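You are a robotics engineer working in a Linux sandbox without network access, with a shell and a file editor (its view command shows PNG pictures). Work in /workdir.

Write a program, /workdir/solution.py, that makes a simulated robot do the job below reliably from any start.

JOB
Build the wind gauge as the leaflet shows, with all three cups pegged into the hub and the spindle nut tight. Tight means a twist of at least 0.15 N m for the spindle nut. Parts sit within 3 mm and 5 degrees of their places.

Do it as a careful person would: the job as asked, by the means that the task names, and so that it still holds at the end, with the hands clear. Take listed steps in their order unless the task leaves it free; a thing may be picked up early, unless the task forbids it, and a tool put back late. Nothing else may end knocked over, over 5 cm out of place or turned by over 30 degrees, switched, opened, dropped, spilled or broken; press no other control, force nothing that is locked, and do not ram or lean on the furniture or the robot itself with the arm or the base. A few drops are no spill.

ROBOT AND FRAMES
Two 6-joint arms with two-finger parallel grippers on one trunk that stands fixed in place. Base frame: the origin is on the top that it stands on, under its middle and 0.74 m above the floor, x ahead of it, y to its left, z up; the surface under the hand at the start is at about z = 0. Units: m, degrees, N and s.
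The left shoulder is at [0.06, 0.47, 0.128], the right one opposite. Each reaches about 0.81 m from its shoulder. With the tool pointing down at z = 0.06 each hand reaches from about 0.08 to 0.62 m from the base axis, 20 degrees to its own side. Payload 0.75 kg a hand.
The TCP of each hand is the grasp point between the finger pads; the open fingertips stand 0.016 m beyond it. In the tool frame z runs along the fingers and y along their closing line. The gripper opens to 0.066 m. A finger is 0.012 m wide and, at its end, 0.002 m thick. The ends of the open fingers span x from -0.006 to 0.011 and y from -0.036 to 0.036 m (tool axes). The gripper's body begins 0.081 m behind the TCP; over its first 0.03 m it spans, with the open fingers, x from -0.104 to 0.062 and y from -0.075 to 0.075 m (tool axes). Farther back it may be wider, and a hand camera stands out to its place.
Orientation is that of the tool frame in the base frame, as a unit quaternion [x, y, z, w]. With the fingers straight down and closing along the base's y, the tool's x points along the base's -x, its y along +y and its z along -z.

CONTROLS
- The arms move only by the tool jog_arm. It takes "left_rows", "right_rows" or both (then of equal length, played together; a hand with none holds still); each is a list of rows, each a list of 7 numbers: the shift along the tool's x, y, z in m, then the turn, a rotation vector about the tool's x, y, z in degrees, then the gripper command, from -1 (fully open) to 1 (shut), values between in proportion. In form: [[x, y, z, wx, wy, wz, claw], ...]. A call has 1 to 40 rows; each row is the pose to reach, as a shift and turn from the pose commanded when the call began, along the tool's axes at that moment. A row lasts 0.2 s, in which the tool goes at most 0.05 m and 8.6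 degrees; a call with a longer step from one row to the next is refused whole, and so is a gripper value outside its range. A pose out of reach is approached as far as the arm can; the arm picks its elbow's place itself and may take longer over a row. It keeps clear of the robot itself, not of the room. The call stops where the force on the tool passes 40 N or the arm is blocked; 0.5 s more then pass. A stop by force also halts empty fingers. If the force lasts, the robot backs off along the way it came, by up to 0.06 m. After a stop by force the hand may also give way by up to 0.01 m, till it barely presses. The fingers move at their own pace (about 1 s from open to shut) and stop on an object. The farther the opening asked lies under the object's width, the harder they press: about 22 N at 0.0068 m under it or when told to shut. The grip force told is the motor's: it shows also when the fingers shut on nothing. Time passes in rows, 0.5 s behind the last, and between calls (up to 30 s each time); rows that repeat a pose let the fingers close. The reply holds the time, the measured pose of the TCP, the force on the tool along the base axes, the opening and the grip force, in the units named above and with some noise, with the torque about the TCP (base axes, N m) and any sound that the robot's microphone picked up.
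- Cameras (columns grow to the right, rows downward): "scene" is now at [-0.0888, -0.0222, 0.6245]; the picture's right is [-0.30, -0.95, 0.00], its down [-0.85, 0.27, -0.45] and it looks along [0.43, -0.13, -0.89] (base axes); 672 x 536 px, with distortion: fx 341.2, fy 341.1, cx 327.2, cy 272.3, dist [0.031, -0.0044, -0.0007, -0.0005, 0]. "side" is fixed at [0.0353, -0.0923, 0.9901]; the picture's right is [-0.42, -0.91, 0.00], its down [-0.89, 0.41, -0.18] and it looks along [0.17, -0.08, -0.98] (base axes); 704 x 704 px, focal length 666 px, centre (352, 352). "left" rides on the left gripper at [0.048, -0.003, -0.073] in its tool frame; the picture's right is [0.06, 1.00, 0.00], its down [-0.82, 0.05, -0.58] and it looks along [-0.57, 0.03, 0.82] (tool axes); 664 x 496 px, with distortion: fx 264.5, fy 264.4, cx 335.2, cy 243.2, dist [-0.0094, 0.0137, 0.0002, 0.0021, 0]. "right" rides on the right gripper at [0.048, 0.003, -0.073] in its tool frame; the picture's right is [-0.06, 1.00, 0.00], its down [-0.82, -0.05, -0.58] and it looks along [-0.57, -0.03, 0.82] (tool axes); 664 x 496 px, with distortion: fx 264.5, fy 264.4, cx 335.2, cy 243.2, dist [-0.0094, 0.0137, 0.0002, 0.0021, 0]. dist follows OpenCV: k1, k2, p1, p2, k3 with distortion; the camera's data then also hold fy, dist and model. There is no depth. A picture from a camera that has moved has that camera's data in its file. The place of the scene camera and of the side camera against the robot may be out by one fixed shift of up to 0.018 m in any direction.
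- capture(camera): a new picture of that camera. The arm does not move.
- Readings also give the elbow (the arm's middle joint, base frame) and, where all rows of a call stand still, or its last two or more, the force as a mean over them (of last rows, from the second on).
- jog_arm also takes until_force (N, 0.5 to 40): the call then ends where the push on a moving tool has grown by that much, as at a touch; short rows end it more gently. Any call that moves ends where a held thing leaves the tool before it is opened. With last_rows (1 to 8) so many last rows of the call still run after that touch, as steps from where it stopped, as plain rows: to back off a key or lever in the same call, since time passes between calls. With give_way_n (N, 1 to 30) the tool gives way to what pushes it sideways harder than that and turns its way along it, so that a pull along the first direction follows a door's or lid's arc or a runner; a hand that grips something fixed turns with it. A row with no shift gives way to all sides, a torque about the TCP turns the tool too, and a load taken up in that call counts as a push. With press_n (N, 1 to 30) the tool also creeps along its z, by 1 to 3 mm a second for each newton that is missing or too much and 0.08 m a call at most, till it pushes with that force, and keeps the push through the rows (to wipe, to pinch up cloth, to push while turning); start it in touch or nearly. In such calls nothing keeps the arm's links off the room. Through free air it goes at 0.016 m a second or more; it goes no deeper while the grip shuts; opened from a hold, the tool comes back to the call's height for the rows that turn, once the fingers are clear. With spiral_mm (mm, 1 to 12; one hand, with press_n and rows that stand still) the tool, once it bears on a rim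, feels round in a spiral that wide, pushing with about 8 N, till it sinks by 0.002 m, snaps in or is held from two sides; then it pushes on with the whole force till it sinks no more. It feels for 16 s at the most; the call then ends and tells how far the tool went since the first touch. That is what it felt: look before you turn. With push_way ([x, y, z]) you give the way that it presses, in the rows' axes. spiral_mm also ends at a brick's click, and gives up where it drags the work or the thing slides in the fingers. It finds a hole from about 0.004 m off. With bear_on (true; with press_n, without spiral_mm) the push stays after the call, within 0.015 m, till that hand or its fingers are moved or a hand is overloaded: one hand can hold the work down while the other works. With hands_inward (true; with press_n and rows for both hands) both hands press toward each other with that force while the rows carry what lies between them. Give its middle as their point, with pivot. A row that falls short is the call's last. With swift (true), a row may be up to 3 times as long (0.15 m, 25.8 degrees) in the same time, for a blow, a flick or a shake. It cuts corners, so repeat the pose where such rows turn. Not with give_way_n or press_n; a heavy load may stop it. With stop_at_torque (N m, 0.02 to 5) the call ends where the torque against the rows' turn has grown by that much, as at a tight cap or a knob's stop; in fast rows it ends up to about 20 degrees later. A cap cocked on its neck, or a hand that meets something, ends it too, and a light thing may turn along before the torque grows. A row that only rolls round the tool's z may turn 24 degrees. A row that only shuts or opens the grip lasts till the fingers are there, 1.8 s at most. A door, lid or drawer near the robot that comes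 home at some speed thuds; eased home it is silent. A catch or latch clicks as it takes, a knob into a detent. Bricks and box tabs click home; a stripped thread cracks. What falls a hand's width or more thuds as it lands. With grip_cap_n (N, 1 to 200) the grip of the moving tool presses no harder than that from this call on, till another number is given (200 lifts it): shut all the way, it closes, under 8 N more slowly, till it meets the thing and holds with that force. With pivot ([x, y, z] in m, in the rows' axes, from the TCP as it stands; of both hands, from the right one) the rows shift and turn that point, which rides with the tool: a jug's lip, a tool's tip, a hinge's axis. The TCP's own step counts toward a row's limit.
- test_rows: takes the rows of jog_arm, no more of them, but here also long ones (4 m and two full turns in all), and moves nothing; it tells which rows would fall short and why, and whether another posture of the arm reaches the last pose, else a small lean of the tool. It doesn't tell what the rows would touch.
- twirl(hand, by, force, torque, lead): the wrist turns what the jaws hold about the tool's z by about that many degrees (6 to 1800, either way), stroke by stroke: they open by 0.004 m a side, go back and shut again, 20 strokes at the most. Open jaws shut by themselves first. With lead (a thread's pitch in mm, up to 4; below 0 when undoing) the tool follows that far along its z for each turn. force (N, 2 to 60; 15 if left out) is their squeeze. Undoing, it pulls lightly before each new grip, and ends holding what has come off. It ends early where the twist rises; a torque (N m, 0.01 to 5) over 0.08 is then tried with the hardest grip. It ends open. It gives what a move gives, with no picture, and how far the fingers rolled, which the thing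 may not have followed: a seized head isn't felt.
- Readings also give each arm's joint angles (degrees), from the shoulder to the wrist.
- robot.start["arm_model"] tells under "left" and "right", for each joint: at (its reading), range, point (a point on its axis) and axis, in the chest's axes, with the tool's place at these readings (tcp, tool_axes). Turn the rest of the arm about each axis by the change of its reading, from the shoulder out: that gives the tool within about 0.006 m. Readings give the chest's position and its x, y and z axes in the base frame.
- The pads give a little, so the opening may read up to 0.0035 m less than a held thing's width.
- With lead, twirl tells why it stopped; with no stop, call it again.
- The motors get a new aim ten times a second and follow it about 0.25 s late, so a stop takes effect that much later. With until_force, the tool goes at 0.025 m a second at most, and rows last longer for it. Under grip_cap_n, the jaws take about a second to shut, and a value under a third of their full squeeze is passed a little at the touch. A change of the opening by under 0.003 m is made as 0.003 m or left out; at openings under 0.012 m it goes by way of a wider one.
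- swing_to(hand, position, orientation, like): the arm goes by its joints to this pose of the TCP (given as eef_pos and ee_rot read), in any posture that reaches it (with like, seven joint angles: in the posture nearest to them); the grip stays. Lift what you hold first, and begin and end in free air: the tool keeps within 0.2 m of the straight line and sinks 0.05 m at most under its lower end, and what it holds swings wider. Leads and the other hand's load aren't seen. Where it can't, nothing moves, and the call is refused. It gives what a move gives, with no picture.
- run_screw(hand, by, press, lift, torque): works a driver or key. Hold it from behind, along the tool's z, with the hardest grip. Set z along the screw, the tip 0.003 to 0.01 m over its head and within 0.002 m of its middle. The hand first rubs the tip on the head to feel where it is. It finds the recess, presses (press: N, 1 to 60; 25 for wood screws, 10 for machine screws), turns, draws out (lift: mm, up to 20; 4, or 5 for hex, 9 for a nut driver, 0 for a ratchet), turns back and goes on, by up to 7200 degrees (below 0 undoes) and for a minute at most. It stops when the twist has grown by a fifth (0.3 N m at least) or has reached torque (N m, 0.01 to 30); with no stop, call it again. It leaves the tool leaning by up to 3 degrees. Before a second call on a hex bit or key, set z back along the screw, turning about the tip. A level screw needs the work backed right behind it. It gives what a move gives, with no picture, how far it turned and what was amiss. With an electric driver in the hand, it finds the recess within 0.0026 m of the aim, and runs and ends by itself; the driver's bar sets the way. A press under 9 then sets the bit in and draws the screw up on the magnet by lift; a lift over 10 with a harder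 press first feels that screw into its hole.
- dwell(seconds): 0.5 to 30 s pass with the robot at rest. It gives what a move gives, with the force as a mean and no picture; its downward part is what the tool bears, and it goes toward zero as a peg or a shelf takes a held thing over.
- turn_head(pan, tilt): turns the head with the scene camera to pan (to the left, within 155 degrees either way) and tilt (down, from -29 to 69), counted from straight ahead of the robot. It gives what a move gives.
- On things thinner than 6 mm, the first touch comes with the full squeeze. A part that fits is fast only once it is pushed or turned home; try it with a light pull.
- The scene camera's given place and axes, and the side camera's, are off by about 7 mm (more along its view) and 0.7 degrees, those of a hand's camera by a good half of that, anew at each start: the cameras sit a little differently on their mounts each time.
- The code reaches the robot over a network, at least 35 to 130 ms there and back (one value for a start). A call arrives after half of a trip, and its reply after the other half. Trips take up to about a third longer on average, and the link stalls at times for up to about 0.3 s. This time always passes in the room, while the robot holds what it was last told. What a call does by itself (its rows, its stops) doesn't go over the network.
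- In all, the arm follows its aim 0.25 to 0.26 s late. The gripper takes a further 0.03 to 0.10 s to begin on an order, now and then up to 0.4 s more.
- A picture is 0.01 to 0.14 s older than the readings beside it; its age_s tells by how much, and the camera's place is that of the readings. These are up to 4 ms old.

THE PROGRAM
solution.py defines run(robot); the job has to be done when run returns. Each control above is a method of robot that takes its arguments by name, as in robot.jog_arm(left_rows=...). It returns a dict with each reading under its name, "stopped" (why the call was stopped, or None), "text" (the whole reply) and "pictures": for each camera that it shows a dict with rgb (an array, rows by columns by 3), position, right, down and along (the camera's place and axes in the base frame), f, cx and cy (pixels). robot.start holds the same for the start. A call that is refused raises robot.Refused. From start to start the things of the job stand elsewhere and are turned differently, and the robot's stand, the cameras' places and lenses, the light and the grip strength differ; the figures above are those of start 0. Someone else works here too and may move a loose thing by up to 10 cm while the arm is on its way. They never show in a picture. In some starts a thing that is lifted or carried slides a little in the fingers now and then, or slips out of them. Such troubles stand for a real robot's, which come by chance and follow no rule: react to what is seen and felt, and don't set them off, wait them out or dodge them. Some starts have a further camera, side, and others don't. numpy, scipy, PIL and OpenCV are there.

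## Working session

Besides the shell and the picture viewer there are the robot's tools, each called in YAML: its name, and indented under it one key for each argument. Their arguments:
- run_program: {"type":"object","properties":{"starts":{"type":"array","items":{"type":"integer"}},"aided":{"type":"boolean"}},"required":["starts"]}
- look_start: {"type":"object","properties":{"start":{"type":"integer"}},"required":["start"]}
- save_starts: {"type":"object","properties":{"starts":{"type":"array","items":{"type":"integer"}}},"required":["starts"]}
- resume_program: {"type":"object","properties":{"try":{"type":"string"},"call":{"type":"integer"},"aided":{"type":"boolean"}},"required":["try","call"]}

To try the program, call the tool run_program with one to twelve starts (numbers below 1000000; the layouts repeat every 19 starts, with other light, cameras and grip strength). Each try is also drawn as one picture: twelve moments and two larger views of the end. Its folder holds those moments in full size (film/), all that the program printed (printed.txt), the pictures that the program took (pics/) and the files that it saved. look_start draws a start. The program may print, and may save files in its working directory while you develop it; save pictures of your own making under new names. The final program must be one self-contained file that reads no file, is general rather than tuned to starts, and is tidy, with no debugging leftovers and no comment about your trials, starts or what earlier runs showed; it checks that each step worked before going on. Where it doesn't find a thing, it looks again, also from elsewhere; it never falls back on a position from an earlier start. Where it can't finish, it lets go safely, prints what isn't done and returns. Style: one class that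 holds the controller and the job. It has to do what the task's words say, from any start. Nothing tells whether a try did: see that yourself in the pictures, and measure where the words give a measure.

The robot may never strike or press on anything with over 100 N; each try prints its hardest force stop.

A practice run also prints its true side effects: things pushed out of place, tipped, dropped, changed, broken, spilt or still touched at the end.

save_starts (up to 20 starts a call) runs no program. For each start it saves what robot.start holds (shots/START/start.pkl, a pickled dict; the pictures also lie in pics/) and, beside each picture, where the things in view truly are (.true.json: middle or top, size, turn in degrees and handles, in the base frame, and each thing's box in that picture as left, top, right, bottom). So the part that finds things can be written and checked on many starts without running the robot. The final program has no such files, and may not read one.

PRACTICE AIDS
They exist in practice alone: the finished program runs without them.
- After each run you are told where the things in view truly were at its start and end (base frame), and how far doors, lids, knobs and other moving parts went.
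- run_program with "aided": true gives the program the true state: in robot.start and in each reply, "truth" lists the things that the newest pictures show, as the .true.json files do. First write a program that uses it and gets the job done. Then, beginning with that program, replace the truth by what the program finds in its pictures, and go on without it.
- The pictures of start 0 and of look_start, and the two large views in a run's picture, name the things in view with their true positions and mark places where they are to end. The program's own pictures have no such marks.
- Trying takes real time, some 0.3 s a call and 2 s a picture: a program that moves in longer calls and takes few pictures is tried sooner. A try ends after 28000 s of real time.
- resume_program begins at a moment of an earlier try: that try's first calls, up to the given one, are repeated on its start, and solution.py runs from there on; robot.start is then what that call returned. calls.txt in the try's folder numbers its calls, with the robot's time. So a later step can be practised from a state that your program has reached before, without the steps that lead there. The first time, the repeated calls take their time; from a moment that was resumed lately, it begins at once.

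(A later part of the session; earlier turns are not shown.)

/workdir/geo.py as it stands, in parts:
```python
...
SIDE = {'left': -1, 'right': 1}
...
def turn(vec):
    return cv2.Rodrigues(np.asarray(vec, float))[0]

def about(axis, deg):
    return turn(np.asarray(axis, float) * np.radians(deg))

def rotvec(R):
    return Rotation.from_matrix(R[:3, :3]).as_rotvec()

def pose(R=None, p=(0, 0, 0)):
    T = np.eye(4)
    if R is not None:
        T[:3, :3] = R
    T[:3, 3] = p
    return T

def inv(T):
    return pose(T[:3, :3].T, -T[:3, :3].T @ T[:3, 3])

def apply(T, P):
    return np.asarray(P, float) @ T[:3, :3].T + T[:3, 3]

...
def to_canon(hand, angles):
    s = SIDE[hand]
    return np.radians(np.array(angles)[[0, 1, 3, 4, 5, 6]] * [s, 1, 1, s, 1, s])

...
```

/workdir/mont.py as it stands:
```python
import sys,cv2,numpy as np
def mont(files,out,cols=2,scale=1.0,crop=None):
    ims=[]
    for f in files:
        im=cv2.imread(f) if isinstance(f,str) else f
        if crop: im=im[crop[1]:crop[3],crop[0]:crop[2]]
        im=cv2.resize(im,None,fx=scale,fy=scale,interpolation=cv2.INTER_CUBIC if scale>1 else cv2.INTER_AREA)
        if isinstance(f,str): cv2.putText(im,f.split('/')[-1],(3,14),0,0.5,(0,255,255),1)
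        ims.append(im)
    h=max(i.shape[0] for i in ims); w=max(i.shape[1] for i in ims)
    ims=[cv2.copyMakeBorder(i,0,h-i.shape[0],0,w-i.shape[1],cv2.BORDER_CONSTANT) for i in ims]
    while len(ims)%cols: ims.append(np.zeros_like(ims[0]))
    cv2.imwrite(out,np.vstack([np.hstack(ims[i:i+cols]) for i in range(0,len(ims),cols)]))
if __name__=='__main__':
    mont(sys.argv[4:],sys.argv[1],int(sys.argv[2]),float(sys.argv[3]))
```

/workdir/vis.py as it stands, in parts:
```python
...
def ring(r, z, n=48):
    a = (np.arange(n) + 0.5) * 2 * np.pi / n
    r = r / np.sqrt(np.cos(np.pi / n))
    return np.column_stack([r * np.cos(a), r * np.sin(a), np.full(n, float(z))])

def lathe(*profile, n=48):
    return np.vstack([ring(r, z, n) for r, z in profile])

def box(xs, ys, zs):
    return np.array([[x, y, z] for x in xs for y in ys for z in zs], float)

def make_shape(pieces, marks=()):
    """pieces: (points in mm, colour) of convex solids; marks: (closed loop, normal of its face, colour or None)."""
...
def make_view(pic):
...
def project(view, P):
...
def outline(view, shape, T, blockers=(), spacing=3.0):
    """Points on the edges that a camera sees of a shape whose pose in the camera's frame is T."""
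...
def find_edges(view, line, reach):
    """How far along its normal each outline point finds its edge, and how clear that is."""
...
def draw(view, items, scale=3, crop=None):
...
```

```bash
cd /workdir; cat > ba.py <<'EOF'
"""Offline bundle adjustment. vars: name -> np array (pose increments or shape parameters)."""
from vis import *
def se(x): return pose(turn(x[3:6]),x[:3])
def verts(builder,p):
    pieces,marks=builder(p)
    return np.vstack([a for a,_ in pieces]+[a for a,_,_ in marks])*1e-3
def adjust(vars,sig,obs,builders,reaches,verbose=True,mean=None,inner=2.6):
    """obs: (view, shape name, Tfun(vars), deps, blockers(vars, shapes))"""
    names=[k for k in vars if k in sig]; idx={};n=0
    for k in names: idx[k]=slice(n,n+len(vars[k])); n+=len(vars[k])
    mean=mean or {k:vars[k].copy() for k in names}
    for reach in reaches:
        shapes={k:make_shape(*b(vars[k])) for k,b in builders.items()}
        dV={}
        for k,b in builders.items():
            if k in sig:
                dV[k]=[(verts(b,vars[k]+1e-2*e)-shapes[k].V)/1e-2 for e in np.eye(len(vars[k]))]
        rows=[];stats=[]
        for view,k,Tf,deps,bl in obs:
            T=Tf(vars); S=shapes[k]
            line=outline(view,S,T,bl(vars,shapes) if bl else ())
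            if len(line.P)<5: stats.append((0,0,0)); continue
            off,clear=find_edges(view,line,reach)
            if reach>inner: clear=clear*line.outer
            f=lambda T,P: np.sum((project(view,apply(T,P))-line.uv)*line.n,1)
            J=[];cols=[]
            for d in deps:
                if d not in sig: continue
                for i in range(len(vars[d])):
                    old=vars[d][i]; vars[d][i]+=1e-6; J.append(f(Tf(vars),line.P)/1e-6); vars[d][i]=old; cols.append(idx[d].start+i)
            for i,D in enumerate(dV.get(k,[])):
                dP=D[S.E[line.e,0]]*(1-line.t[:,None])+D[S.E[line.e,1]]*line.t[:,None]
                J.append(f(T,line.P+1e-3*dP)/1e-3); cols.append(idx[k].start+i)
            rows.append((np.array(J).T,np.array(cols),off,clear))
            good=(np.abs(off)<1)&(clear>0.15)
            stats.append((line.outer.sum(),good[line.outer].mean() if line.outer.any() else 0,np.sqrt(np.mean(off[good]**2)) if good.any() else 0))
        x=np.zeros(n)
        for it in range(5):
            H=np.zeros((n,n));g=np.zeros(n)
            for k in names:
                w=1/np.broadcast_to(sig[k],vars[k].shape)**2; H[idx[k],idx[k]]+=np.diag(w); g[idx[k]]+=w*(mean[k]-vars[k])
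            c=max(0.4,reach*0.6**(it+1))
            for J,cols,off,clear in rows:
                r=off-J@x[cols]; w=clear/(1+(r/c)**2)**2/max(1,reach/2)**2
                H[np.ix_(cols,cols)]+=J.T@(J*w[:,None]); g[cols]+=J.T@(w*off)
            x=np.linalg.solve(H,g)
        for k in names: vars[k]=vars[k]+x[idx[k]]
        st=np.array(stats)
        if verbose: print('reach',reach,'good',st[st[:,0]>0,1].mean().round(3),'rms',st[st[:,0]>0,2].mean().round(3))
    return st,{k:make_shape(*b(vars[k])) for k,b in builders.items()}
EOF
cat > fitfinger.py <<'EOF'
from ba import *
import pickle
from mont import mont
np.set_printoptions(precision=2,suppress=True,linewidth=200)
M=pickle.load(open('mount.pkl','rb'))
def finger(p):
    a,b,zt,t,c,i,d,o,y0=p
    tip=np.array([[-a,y0,zt],[b,y0,zt],[-a,t,zt],[b,t,zt],[-c,i,-45],[d,i,-45],[-c,o,-45],[d,o,-45]])
    return tip
def b1(p): return [(finger(p),'black'),(box((-5,27),(7,31),(-70,-33)),None)],[]
def b2(p): return [(a*[1,-1,1],c) for a,c in b1(p)[0]],[]
def both(p): return b1(p)[0]+[(a+[0,-200,0],c) for a,c in b2(p)[0]],[]
vars={'f':np.array([5,5,16,2,24,8.5,18,26,0.])}; sig={'f':np.array([3,3,3,1,5,3,5,5,1])}
builders={'f':b1}
obs=[];views=[]
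MIR=np.diag([1.,-1,1,1])
def add(v,key,h,w):
    if key not in vars:
        vars[key]=np.zeros(6); sig[key]=np.array([.004]*3+[.006]*3)
    for S in (np.eye(4),MIR):
        obs.append((v,'f',lambda V,key=key,h=h,w=w,S=S: inv(M[h]@se(V[key]))@S@pose(None,Y*w/2),[key],None))
for s in range(19):
    st=pickle.load(open(f'shots/{s}/start.pkl','rb'))
    for h in SIDE: add(make_view(st['pictures'][h]),(s,h),h,0.066)
for s in (0,4):
    for h,_,r,c in pickle.load(open(f'runs/005_start{s}/log.pkl','rb')):
        if r[h+'_grip_width']>0.005: add(make_view(c['pictures'][h]),(s,h),h,r[h+'_grip_width'])
fs=sig.pop('f')
adjust(vars,sig,obs,builders,[30,30,20,12])
sig['f']=fs
mean={k:np.zeros(6) for k in vars}; mean['f']=vars['f'].copy()
st,shapes=adjust(vars,sig,obs,builders,[20,12,8,5,3,3,2.7,2.7],mean=mean)
print(vars['f'])
A=np.array([vars[k] for k in vars if k!='f']); print(A.mean(0)*[1e3,1e3,1e3,57,57,57],A.std(0)*[1e3,1e3,1e3,57,57,57],np.abs(A).max(0)*[1e3,1e3,1e3,57,57,57])
print(st[:76,1].reshape(-1,2).mean(1))
pickle.dump(vars,open('fingerfit.pkl','wb'))
mont([draw(obs[i][0],[outline(obs[i][0],shapes['f'],obs[j][2](vars)) for j in (i,i+1)],1.2,np.array([0,120,664,496])) for i in (0,16,78,90)],'v/a.png',2)
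EOF
python3 fitfinger.py
```

```text
reach 30 good 0.03 rms 0.286
reach 30 good 0.249 rms 0.475
reach 20 good 0.281 rms 0.489
reach 12 good 0.319 rms 0.466
reach 20 good 0.339 rms 0.402
reach 12 good 0.429 rms 0.38
reach 8 good 0.521 rms 0.338
reach 5 good 0.557 rms 0.309
reach 3 good 0.566 rms 0.262
reach 3 good 0.576 rms 0.22
reach 2.7 good 0.582 rms 0.207
reach 2.7 good 0.578 rms 0.194
[ 3.22  7.49 19.89  1.19 27.02  7.74 20.9  28.29  1.09]
[-0.55  0.13  0.17 -0.   -0.03  0.  ] [2.64 2.12 4.68 0.14 0.17 0.17] [ 5.73  4.05 10.67  0.3   0.47  0.42]
[0.69 0.57 0.75 0.37 0.85 0.77 0.75 0.82 0.44 0.4  0.71 0.83 0.81 0.81 0.51 0.43 0.1  0.4  0.43 0.4  0.81 0.87 0.61 0.81 0.7  0.76 0.78 0.57 0.76 0.39 0.77 0.85 0.81 0.82 0.75 0.71 0.66 0.69]
```

View /workdir/v/a.png

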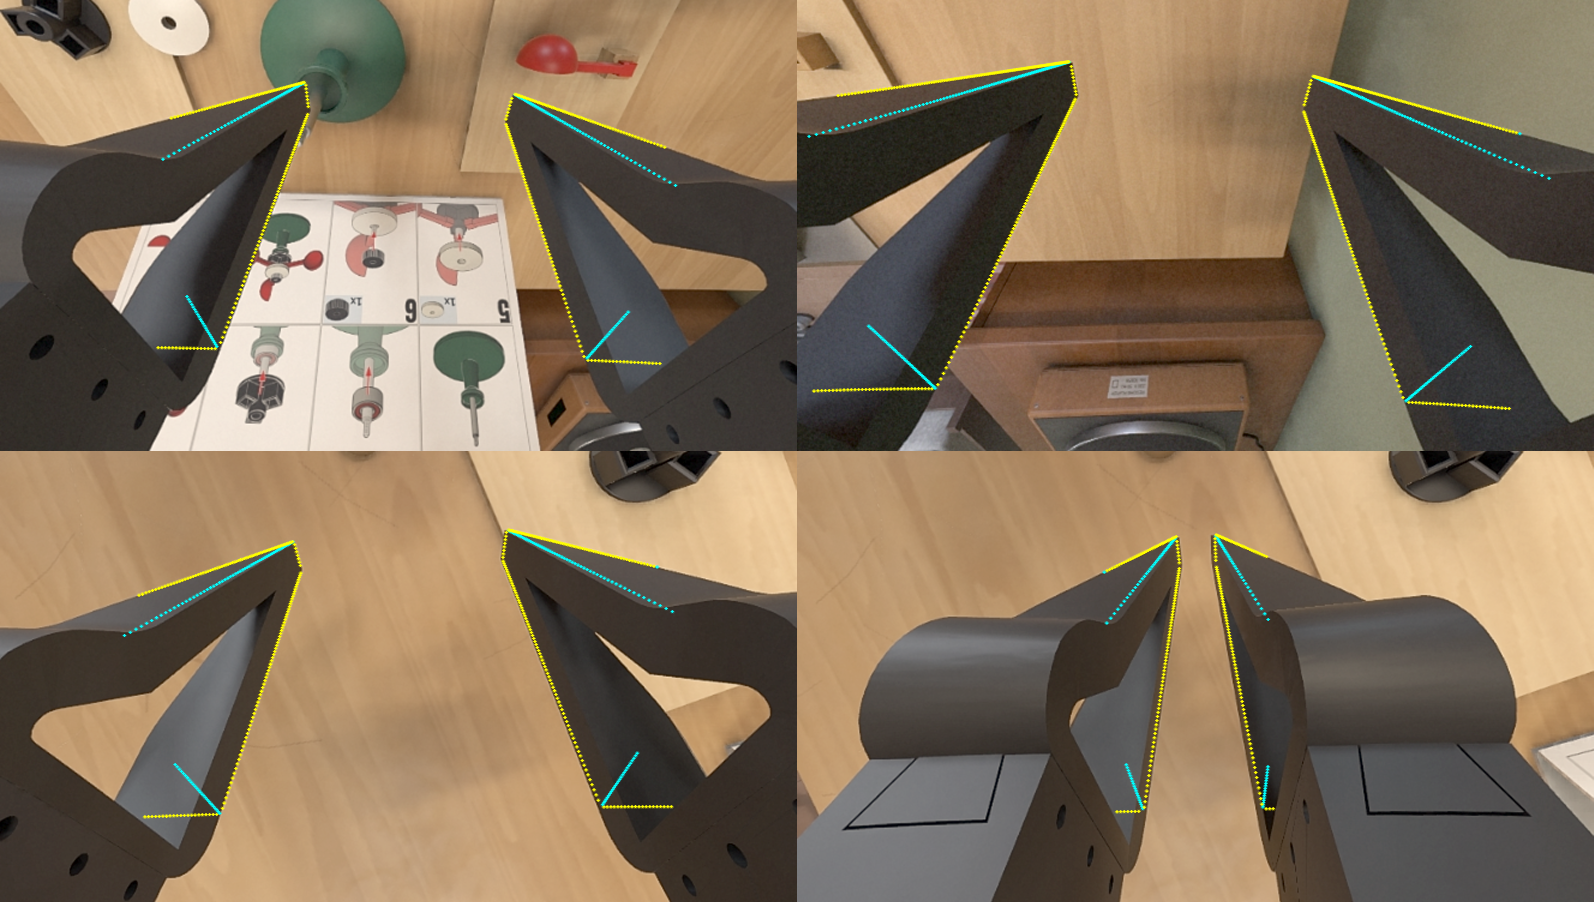

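```bash
cd /workdir; python3 - <<'EOF'
s=open('fitfinger.py').read()
s=s.replace("""    a,b,zt,t,c,i,d,o,y0=p
    tip=np.array([[-a,y0,zt],[b,y0,zt],[-a,t,zt],[b,t,zt],[-c,i,-45],[d,i,-45],[-c,o,-45],[d,o,-45]])
""","""    a,b,zt,t,c,i,d,o,y0,y1,z1=p
    tip=np.array([[-a,y1,z1],[b,y0,zt],[-a,y1+2,z1],[b,y0+t,zt],[-c,i,-45],[d,i,-45],[-c,o,-45],[d,o,-45]])
""").replace("18,26,0.])}; sig={'f':np.array([3,3,3,1,5,3,5,5,1])}","18,26,0.,0,17])}; sig={'f':np.array([3,3,3,1,5,3,5,5,1,1,3])}").replace("[5,5,16,2,24,8.5","[3.5,7,17,0.7,27,7")
s=s.replace("def b1(p): return [(finger(p),'black'),(box((-5,27),(7,31),(-70,-33)),None)],[]","def b1(p): return [(finger(p),'black'),(box((-5,27),(7,31),(-70,-33)),None),(box((-30,20),(6.,31),(-70,-43)),None)],[]")
s=s.replace("adjust(vars,sig,obs,builders,[30,30,20,12])","""old=pickle.load(open('fingerfit.pkl','rb'))
for k in vars:
    if k!='f': vars[k]=old[k].copy()
adjust(vars,sig,obs,builders,[30,20,12])""").replace("mean=mean)","mean=mean,inner=0)").replace("[20,12,8,5,3,3,2.7,2.7]","[20,12,8,5,3,3,2,2,2,2]")
open('fitfinger.py','w').write(s)
EOF
python3 fitfinger.py | tail -5
```

```text
reach 2 good 0.67 rms 0.143
reach 2 good 0.669 rms 0.134
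[ 1.4   8.11 17.3   1.56 23.58  5.88 20.86 28.1   0.12 -0.24 16.42]
[-0.47  0.22  0.17 -0.01 -0.06  0.01] [2.61 2.02 5.   0.17 0.23 0.18] [ 5.59  4.31 11.07  0.35  0.52  0.44]
[0.92 0.89 0.9  0.41 0.93 0.93 0.85 0.9  0.48 0.77 0.8  0.94 0.92 0.97 0.55 0.4  0.3  0.5  0.49 0.35 0.93 0.99 0.7  0.89 0.79 0.97 0.9  0.78 0.89 0.9  0.88 0.96 0.92 0.94 0.83 0.76 0.85 0.9 ]
```

```bash
cd /workdir
cat > parts.py <<'EOF'
from vis import *
def bowl(R, n=40, m=10):
    return np.vstack([ring(R*np.cos(a), -R*np.sin(a), n) for a in np.arange(m)*np.pi/2/m]+[[[0,0,-R]]])
def rect(x0,x1,w,z): return np.array([[x0,-w,z],[x1,-w,z],[x1,w,z],[x0,w,z]],float)
def foot(p):
    hb,hd,rc0,rc1,z1,rs,z2,z3,ri,rp,z4,rt,R,zt=p
    return [(lathe((R,0),(R,hb),(rc0+4,hd),n=72),'green'),(lathe((rc0,hd),(rc1,z1),n=32),'green'),(lathe((rc1,z1),(rs,z2),(rs,z3)),'green'),
            (lathe((rp,z3-5),(rp,z4),n=24),'steel'),(lathe((rt,z4),(rt,zt),n=16),'steel')],[(ring(ri,z3),Z,None)]
def hub(p):
    t,x0,x1,w,h,rb,ri,m0,m1,mw,R,H=p
    Rs=[about(Z,a) for a in (0,120,240)]
    return [(lathe((R,0),(R,t)),'black'),(lathe((rb,t),(rb,H),n=32),'black')]+[(box((x0,x1),(-w,w),(t,h))@R.T,'black') for R in Rs],[(ring(ri,H,24),Z,None)]+[(rect(m0,m1,mw,h)@R.T,Z,None) for R in Rs]
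def cup(p):
    px,py,ph,ay,za0,za1,xb,yb,zb,R,ri=p
    B=lambda P: P@about(X,-90).T+[xb,yb,zb]
    return [(box((-px,px),(-py,py),(0,ph)),'red'),(box((px,xb-R+1),(-ay,ay),(za0,za1)),'red'),(B(bowl(R)),'red')],[(B(ring(ri,0,40)),Y,None)]
def cap(p):
    R,H,ri=p
    return [(lathe((R,0),(R,H)),'white')],[(ring(ri,H,24)[::-1],Z,None)]
def nut(p):
    R,H,ri=p
    return [(lathe((R,0),(R,H),n=32),'black')],[(ring(ri,H,16),Z,None)]
def bearing(p):
    R,H,r1,r2,ri=p
    return [(lathe((R,0),(R,H),n=32),'steel')],[(ring(r1,H,32)[::-1],Z,'red'),(ring(r2,H,32),Z,'red')]
builders=dict(foot=foot,hub=hub,cup=cup,cap=cap,nut=nut,bearing=bearing)
start=dict(foot=[8,16,13,12,62,19,68,77,15.5,5,137,3,65,151],hub=[3,9,27,9,21,9,5.4,11,25,7,29,31],cup=[6,5,30,4,21,29,75,0,25,23,21],cap=[28,12,5.4],nut=[13,14,3],bearing=[15,14,12.5,8,5.4])
EOF
cat > fitparts.py <<'EOF'
from ba import *
from parts import *
from fitfinger_model import FINGER,finger_blockers
import pickle,sys,json
from mont import mont
np.set_printoptions(precision=2,suppress=True,linewidth=200)
M=pickle.load(open('mount.pkl','rb')); FF=pickle.load(open('fingerfit.pkl','rb'))
NAMES={'wind gauge foot':'foot','rotor hub':'hub','wind cup':'cup','rain cap':'cap','spindle nut':'nut','ball bearing':'bearing'}
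def true_pose(th,shape):
    R=about(Z,th['yaw'])
    if th['name']=='wind cup' and th['tilt']>45:
        ext=th['foot_top_z'][1]-th['foot_top_z'][0]
        a=min(np.arange(0,30,0.2),key=lambda a:abs(0.104*np.sin(np.radians(a))+0.031*np.cos(np.radians(a))-ext))
        R=R@about(Y,-a)@about(X,th['tilt'])
    c=(shape.V.min(0)+shape.V.max(0))/2
    if th['name']=='rotor hub': c[:2]=0
    return pose(R,th['centre']-R@c)
def things(s):
    d={}
    for c in ['scene','side','left','right']:
        for th in json.load(open(f'shots/{s}/pics/000_{c}.true.json'))['things']:
            if th['name'] in NAMES: d[(th['name'],tuple(th['centre']))]=th
    return list(d.values())
def build(starts,params,close=True):
    vars={k:np.array(v,float) for k,v in params.items()}; sig={}
    shapes={k:make_shape(*b(vars[k])) for k,b in builders.items()}
    obs=[];shots=[]
    for s in starts:
        objs=[]
        for i,th in enumerate(things(s)):
            k=NAMES[th['name']]; key=('o',s,i); vars[key]=np.zeros(6)
            sig[key]=np.array([4e-4]*3+[0.002,0.002,0.007])
            if k=='foot': sig[key]=np.array([2e-4]*2+[1e-5]*4)
            if k=='cup': sig[key]=np.array([2e-3]*3+[0.05]*3)
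            if k=='cap' and th['tilt']: sig[key]=np.array([1e-3]*3+[0.2]*3)
            objs.append((k,key,true_pose(th,shapes[k])))
        pics=[(h,r,c) for h,T,r,c in pickle.load(open(f'runs/004_start{s}/log.pkl','rb'))]
        if s==0 and close:
            for tag,r in pickle.load(open('runs/003_start0/log.pkl','rb')):
                if tag=='cap': pics.append((list(r['pictures'])[0],last,r))
                else: last=r
        for j,(h,r,c) in enumerate(pics):
            v=make_view(c['pictures'][h]); tool=v.T@inv(M[h]); mount=M[h]@se(FF[(s,h)])
            key=('c',s,j); vars[key]=np.zeros(6); sig[key]=np.array([0.008]*3+[0.06]*3)
            cam=lambda V,tool=tool,key=key,mount=mount: inv(tool@se(V[key])@mount)
            shots.append((s,j,h,r,tool,v,len(obs),len(objs)))
            for k,ok,T0 in objs:
                def bl(V,S,cam=cam,mount=mount,ok=ok,objs=objs):
                    C=cam(V)
                    return finger_blockers(inv(mount),0.066)+[(S[k2],C@T2@se(V[o2]),0.001) for k2,o2,T2 in objs if o2!=ok and k2=='foot']
                obs.append((v,k,lambda V,cam=cam,ok=ok,T0=T0: cam(V)@T0@se(V[ok]),[key,ok],bl))
    return vars,sig,obs,shots
def show(vars,shapes,obs,shot,only=None,scale=1.0):
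    ls=[outline(o[0],shapes[o[1]],o[2](vars),o[4](vars,shapes)) for o in obs[shot[6]:shot[6]+shot[7]] if only in (None,o[1])]
    ls=[l for l in ls if len(l.P)]
    if only: return draw(shot[5],[max(ls,key=lambda l:len(l.P))],scale)
    return draw(shot[5],ls,scale,np.array([0,0,664,496]))
if __name__=='__main__':
    vars,sig,obs,shots=build([0],start)
    st,shapes=adjust(vars,sig,obs,builders,[30,25,20,12,8])
    pickle.dump(vars,open('p0.pkl','wb'))
    mont([show(vars,shapes,obs,shots[i]) for i in (0,9,17,21,40,45)],'v/a.png',3)
EOF
cat > fitfinger_model.py <<'EOF'
from vis import *
tip=np.array([[-1.4,-.24,16.4],[8.1,.12,17.3],[-1.4,1.8,16.4],[8.1,1.7,17.3],[-23.6,5.9,-45],[20.9,5.9,-45],[-23.6,28.1,-45],[20.9,28.1,-45]])
FINGER=make_shape([(tip,'black'),(box((-5,26),(7,31),(-70,-33)),None),(box((-28,20),(6.,31),(-90,-43)),None)])
def finger_blockers(T,w,grow=0.0008):
    return [(FINGER,T@S@pose(None,Y*w/2),grow) for S in (np.eye(4),np.diag([1.,-1,1,1]))]
EOF
sed -i 's/return pose(T\[:3, :3\].T, -T/return pose(T[:3, :3].T, -T/' geo.py; time python3 fitparts.py
```

```text
reach 30 good 0.097 rms 0.485
reach 25 good 0.453 rms 0.511
reach 20 good 0.487 rms 0.5
reach 12 good 0.505 rms 0.475
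reach 8 good 0.532 rms 0.452
real	0m12.832s
user	0m23.202s
sys	0m0.996s
```

View /workdir/v/a.png

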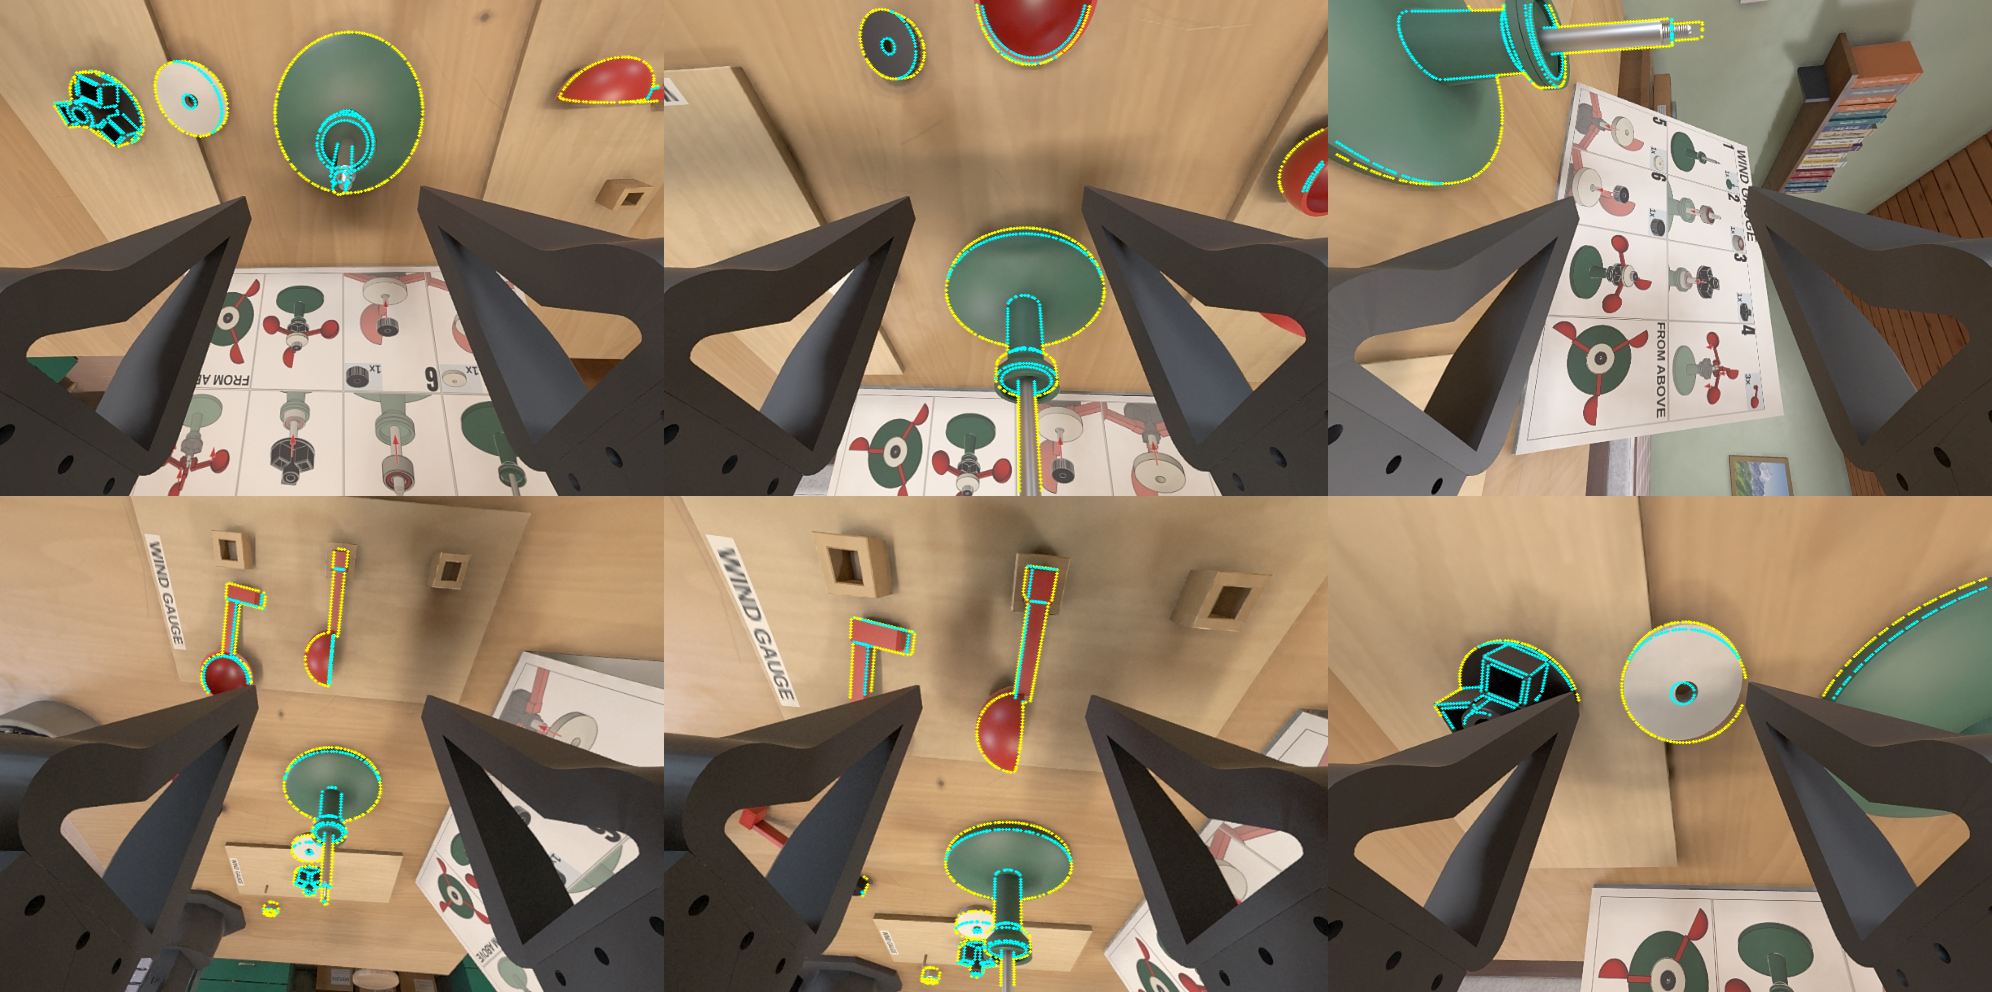

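```bash
cd /workdir; cat > t2.py <<'EOF'
from fitparts import *
vars,sig,obs,shots=build([0,4,5],start)
adjust(vars,sig,obs,builders,[30,25,20,12,8],verbose=False)
for k in builders: sig[k]=np.full(len(vars[k]),2.0)
sig['foot'][-2]=0.02
mean={k:(np.zeros(6) if k not in builders else vars[k].copy()) for k in vars}
st,shapes=adjust(vars,sig,obs,builders,[8,6,5,4,3,2.5,2.5,2,2,1.5,1.5],mean=mean)
for k in builders: print(k,vars[k], (1000*(shapes[k].V.max(0)-shapes[k].V.min(0))))
pickle.dump(vars,open('p1.pkl','wb'))
n0=[i for i,s in enumerate(shots) if s[0]==0][-16]
mont([show(vars,shapes,obs,shots[i],k,480) for i,k in ((n0+15,'foot'),(18,'foot'),(n0+13,'foot'),(n0+8,'hub'),(n0+10,'hub'),(n0+6,'cup'),(n0+4,'cup'),(n0+7,'cup'),(n0+3,'cup'),(n0+10,'cap'),(n0+11,'nut'),(n0+12,'bearing'))],'v/a.png',4)
EOF
time python3 t2.py | tail -9
```

```text
reach 2 good 0.749 rms 0.324
reach 1.5 good 0.754 rms 0.326
reach 1.5 good 0.752 rms 0.324
foot [ 10.2   18.46  14.63  11.93  66.27  19.91  74.29  82.84  15.52   4.98 135.78   1.58  64.99 149.5 ] [129.92 129.92 149.5 ]
hub [ 2.61  8.5  26.91  9.3  20.2  10.37  5.24 11.42 24.95  6.21 28.74 29.89] [57.42 57.42 29.89]
cup [ 6.03  5.98 27.56  3.82 20.23 27.43 72.59 -0.07 23.82 24.95 22.67] [103.53  31.    49.82]
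cap [28.06  7.8   4.63] [56.07 56.07  7.8 ]
nut [12.77 12.8   3.21] [25.47 25.47 12.8 ]
bearing [15.02 13.26 12.59  7.74  5.4 ] [29.96 29.96 13.26]
real	1m22.078s
user	2m34.305s
sys	0m2.963s
```

View /workdir/v/a.png

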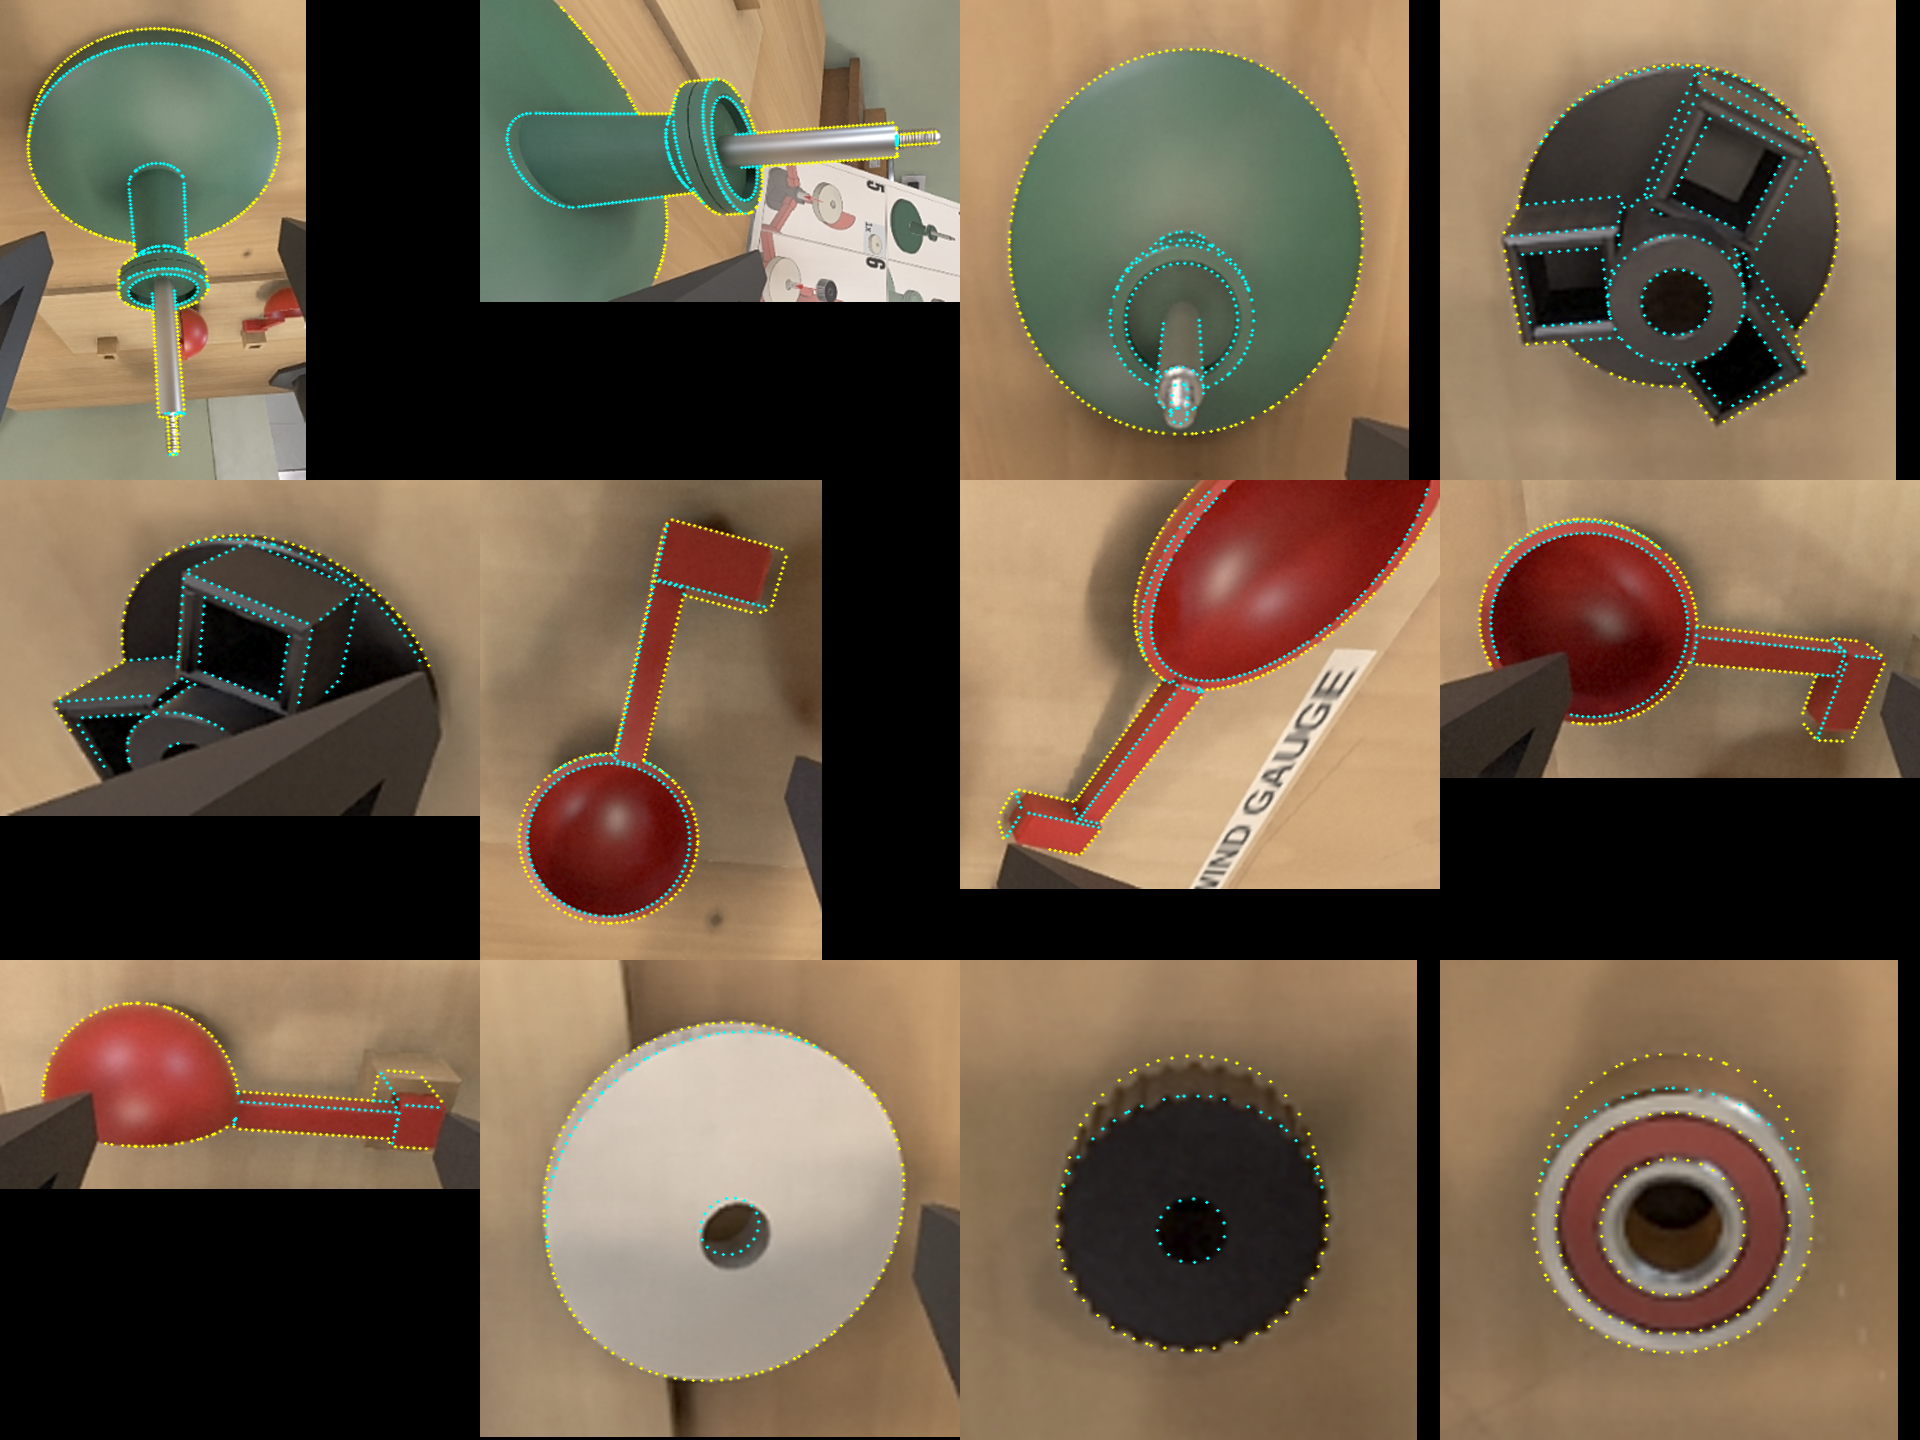

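```bash
cd /workdir; python3 - <<'EOF'
s=open('parts.py').read()
s=s.replace("""    R,H,ri=p
    return [(lathe((R,0),(R,H)),'white')],[(ring(ri,H,24)[::-1],Z,None)]""","""    R,H,ri,H2=p
    return [(lathe((R,0),(R,H),(ri+3,H2)),'white')],[(ring(ri,H2,24)[::-1],Z,None)]""")
s=s.replace("px,py,ph,ay,za0,za1,xb,yb,zb,R,ri=p","px,py,ph,ay,za0,za1,xb,yb,zb,R,ri,ch,zc=p").replace("(box((-px,px),(-py,py),(0,ph)),'red')","(np.vstack([box((-px,px),(-py,py),(zc,ph)),box((-px+ch,px-ch),(-py+ch,py-ch),(0,))]),'red')")
s=s[:s.index('start=dict')]+"start=dict(foot=[10.2,18.5,14.6,11.9,66.3,19.9,74.3,82.8,15.5,5,135.8,2.6,65,151],hub=[3,8.5,26.9,9.3,20.5,10.4,5.3,11.4,25,6.3,29,30.5],cup=[6,6,24,3.9,16.2,24,72.6,0,20,25,22.7,1,1.5],cap=[28,7,5.4,12],nut=[12.8,14,3.2],bearing=[15,14,12.6,7.7,5.4])\n"
open('parts.py','w').write(s)
EOF
cat > t2.py <<'EOF'
from fitparts import *
vars,sig,obs,shots=build([0,4,5],start)
old=pickle.load(open('p1.pkl','rb'))
for k in vars:
    if k[0]=='c' and k not in builders: vars[k]=old[k].copy()
adjust(vars,sig,obs,builders,[8,6],verbose=False)
for k in builders: sig[k]=np.full(len(vars[k]),0.7)
sig['foot'][-2]=0.02;sig['foot'][-3]=0.02;sig['foot'][-1]=0.02
mean={k:(np.zeros(6) if k not in builders else vars[k].copy()) for k in vars}
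st,shapes=adjust(vars,sig,obs,builders,[5,4,3,2.5,2.5,2,2,1.5,1.5],mean=mean)
for k in builders: print(k,vars[k], (1000*(shapes[k].V.max(0)-shapes[k].V.min(0))))
pickle.dump(vars,open('p2.pkl','wb'))
n0=[i for i,s in enumerate(shots) if s[0]==0][-16]
mont([show(vars,shapes,obs,shots[i],k,480) for i,k in ((n0+6,'cup'),(n0+4,'cup'),(n0+10,'cap'),(n0+11,'nut'))],'v/a.png',4)
data=[]
for s,j,h,r,tool,v,o0,n in shots:
    x=vars[('c',s,j)]; good=st[o0:o0+n]; g=(good[:,0]*good[:,1]).sum()
    data.append((s,j,h,r,tool,tool@se(x),g,g/good[:,0].sum()))
pickle.dump(data,open('camerr.pkl','wb'))
for s,j,h,r,tool,true,g,fr in data:
    if s==0 and j<35: print(j,h[0],np.degrees(to_canon(h,r[h+'_joint angles'])).round().astype(int),(1000*(true-tool)[:3,3]).round(1),np.degrees(rotvec(true[:3,:3]@tool[:3,:3].T)).round(1),int(g),round(fr,2))
EOF
time python3 t2.py | tail -42
```

```text
reach 1.5 good 0.771 rms 0.32
foot [ 10.27  19.12  14.61  11.93  66.33  19.92  74.36  82.88  15.38   4.98 135.74   2.6   64.99 151.  ] [129.93 129.93 151.  ]
hub [ 2.6   8.35 26.91  9.31 20.19 10.36  5.24 11.43 25.    6.21 28.75 29.88] [57.43 57.43 29.88]
cup [ 6.02  6.   24.69  3.82 17.33 24.54 72.59 -0.07 20.87 24.95 22.67  1.54  1.39] [103.52  31.02  49.81]
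cap [28.07  7.77  5.15 11.8 ] [56.07 56.07 11.8 ]
nut [12.77 13.02  3.21] [25.47 25.47 13.02]
bearing [14.98 13.41 12.59  7.73  5.4 ] [29.89 29.89 13.41]
0 r [56 32 51  0 99 56] [ 0.6 -3.4 -1.4] [-1.2  0.1 -0.4] 394 0.89
1 r [56 32 51  0 99 12] [ 0.7 -3.4 -1.6] [-1.2  0.2 -0.4] 246 0.97
2 r [ 56  32  50   0  99 -33] [ 0.7 -3.  -1.4] [-1.2  0.2 -0.4] 364 0.89
3 r [ 56  32  50   0  99 -78] [ 0.8 -3.  -1.5] [-1.2  0.3 -0.4] 304 0.92
4 r [  56   32   51    0   98 -123] [ 0.5 -3.2 -1.5] [-1.3  0.3 -0.4] 468 0.9
5 r [ 56  32  51   0  99 -34] [ 0.8 -3.3 -1.5] [-1.2  0.2 -0.4] 367 0.88
6 r [56 32 50  0 99 56] [ 0.6 -3.4 -1.6] [-1.2  0.1 -0.4] 386 0.87
7 r [ 56  32  50   0  99 101] [ 0.7 -3.3 -1.6] [-1.3  0.1 -0.5] 213 0.89
8 r [61  3 94  0 85 16] [ 1.1 -4.4 -1.5] [-1.3  0.1 -0.4] 443 0.93
9 r [69 21 87  0 73 69] [ 1.3 -4.9 -1.8] [-1.3 -0.1 -0.3] 364 0.91
10 r [ 76  35  64   0  82 105] [ 1.5 -4.9 -2.9] [-1.4 -0.3 -0.4] 562 0.9
11 r [ 57   0 117   0  64   7] [ 0.9 -5.2 -1.2] [-1.2  0.2 -0.3] 380 0.91
12 r [ 39   4 111   0  66 -51] [ 0.1 -3.9 -0.6] [-1.   0.6 -0.3] 369 0.84
13 r [ 34 -21 138   0  65 -36] [ 0.3 -4.1 -0.6] [-0.9  0.6 -0.3] 429 0.91
14 r [ 31  18  89   0  75 -90] [-0.4 -3.   0.1] [-1.   0.5 -0.4] 328 0.86
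15 r [ 54  25  65 -12 108 -38] [ 1.  -2.8  0. ] [-1.2  0.1 -0.5] 410 0.93
16 r [ 42   8 104  28  52 -62] [-0.6 -3.4 -2.4] [-0.9  0.8  0.1] 375 0.78
17 r [ 44   8 147 -12 -64  95] [ 0.5 -0.8 -4.3] [-1.1  1.  -0.1] 195 0.83
18 r [ 52  13 141  -4 -63  92] [ 0.4 -1.6 -4.8] [-0.8  0.9 -0.1] 216 0.94
19 r [ 69  15 138  16 -62 -98] [ 0.9 -1.  -5.1] [-1.1  1.   0.6] 244 0.84
20 r [61  2 91  0 89  6] [ 1.1 -4.4 -1.4] [-1.2  0.1 -0.4] 428 0.92
21 l [-49  13  80   0  88  41] [ 0.8  3.7 -0.3] [0.3 1.5 0.1] 355 0.85
22 l [-49  16  94   0  70  41] [ 0.6  3.4 -0.5] [0.4 1.4 0.2] 457 0.86
23 l [-40  30  73   0  78  80] [ 0.6  3.2 -0.6] [0.2 1.5 0.1] 256 0.65
24 l [-51  -7 125   0  64  20] [ 0.   3.4 -0.7] [0.3 1.3 0.3] 343 0.78
25 l [-71  11 103   0  68 -26] [ 1.5  4.1 -0.3] [0.7 1.  0.3] 387 0.86
26 l [-76  18  91   0  72 -75] [2.1 4.  0.1] [0.7 0.8 0.2] 356 0.83
27 l [-61  16  88   0  69  -1] [ 1.5  4.  -1. ] [0.5 1.2 0.2] 547 0.88
28 l [-62  19  83   2  51  -3] [ 2.1  3.7 -2.1] [0.6 1.2 0.1] 228 0.75
29 l [-62   0 109   4  28  -5] [ 2.8  4.1 -3.4] [0.6 1.1 0.2] 289 0.76
30 l [-55  14 131   7 -54 -94] [ 5.3  2.  -4.5] [1.  0.8 1.4] 190 0.82
31 l [-55  28 114   6 -50 -94] [-1.8 -2.8 -1.1] [-0.1  0.2  0.1] 76 0.31
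32 l [-72   2 139 -17 -50 101] [ 5.6  2.3 -4.8] [1.  1.1 0.4] 252 0.82
33 l [-71  28 112 -15 -50 100] [ 3.1  2.  -6.1] [ 0.8 -0.   0.7] 185 0.5
34 l [-65  11  80   0  91  -4] [1.6 3.9 0.2] [0.6 1.2 0.1] 451 0.89/workdir/t2.py:18: RuntimeWarning: invalid value encountered in scalar divide
  data.append((s,j,h,r,tool,tool@se(x),g,g/good[:,0].sum()))

real	1m2.932s
user	1m53.361s
sys	0m2.390s
```

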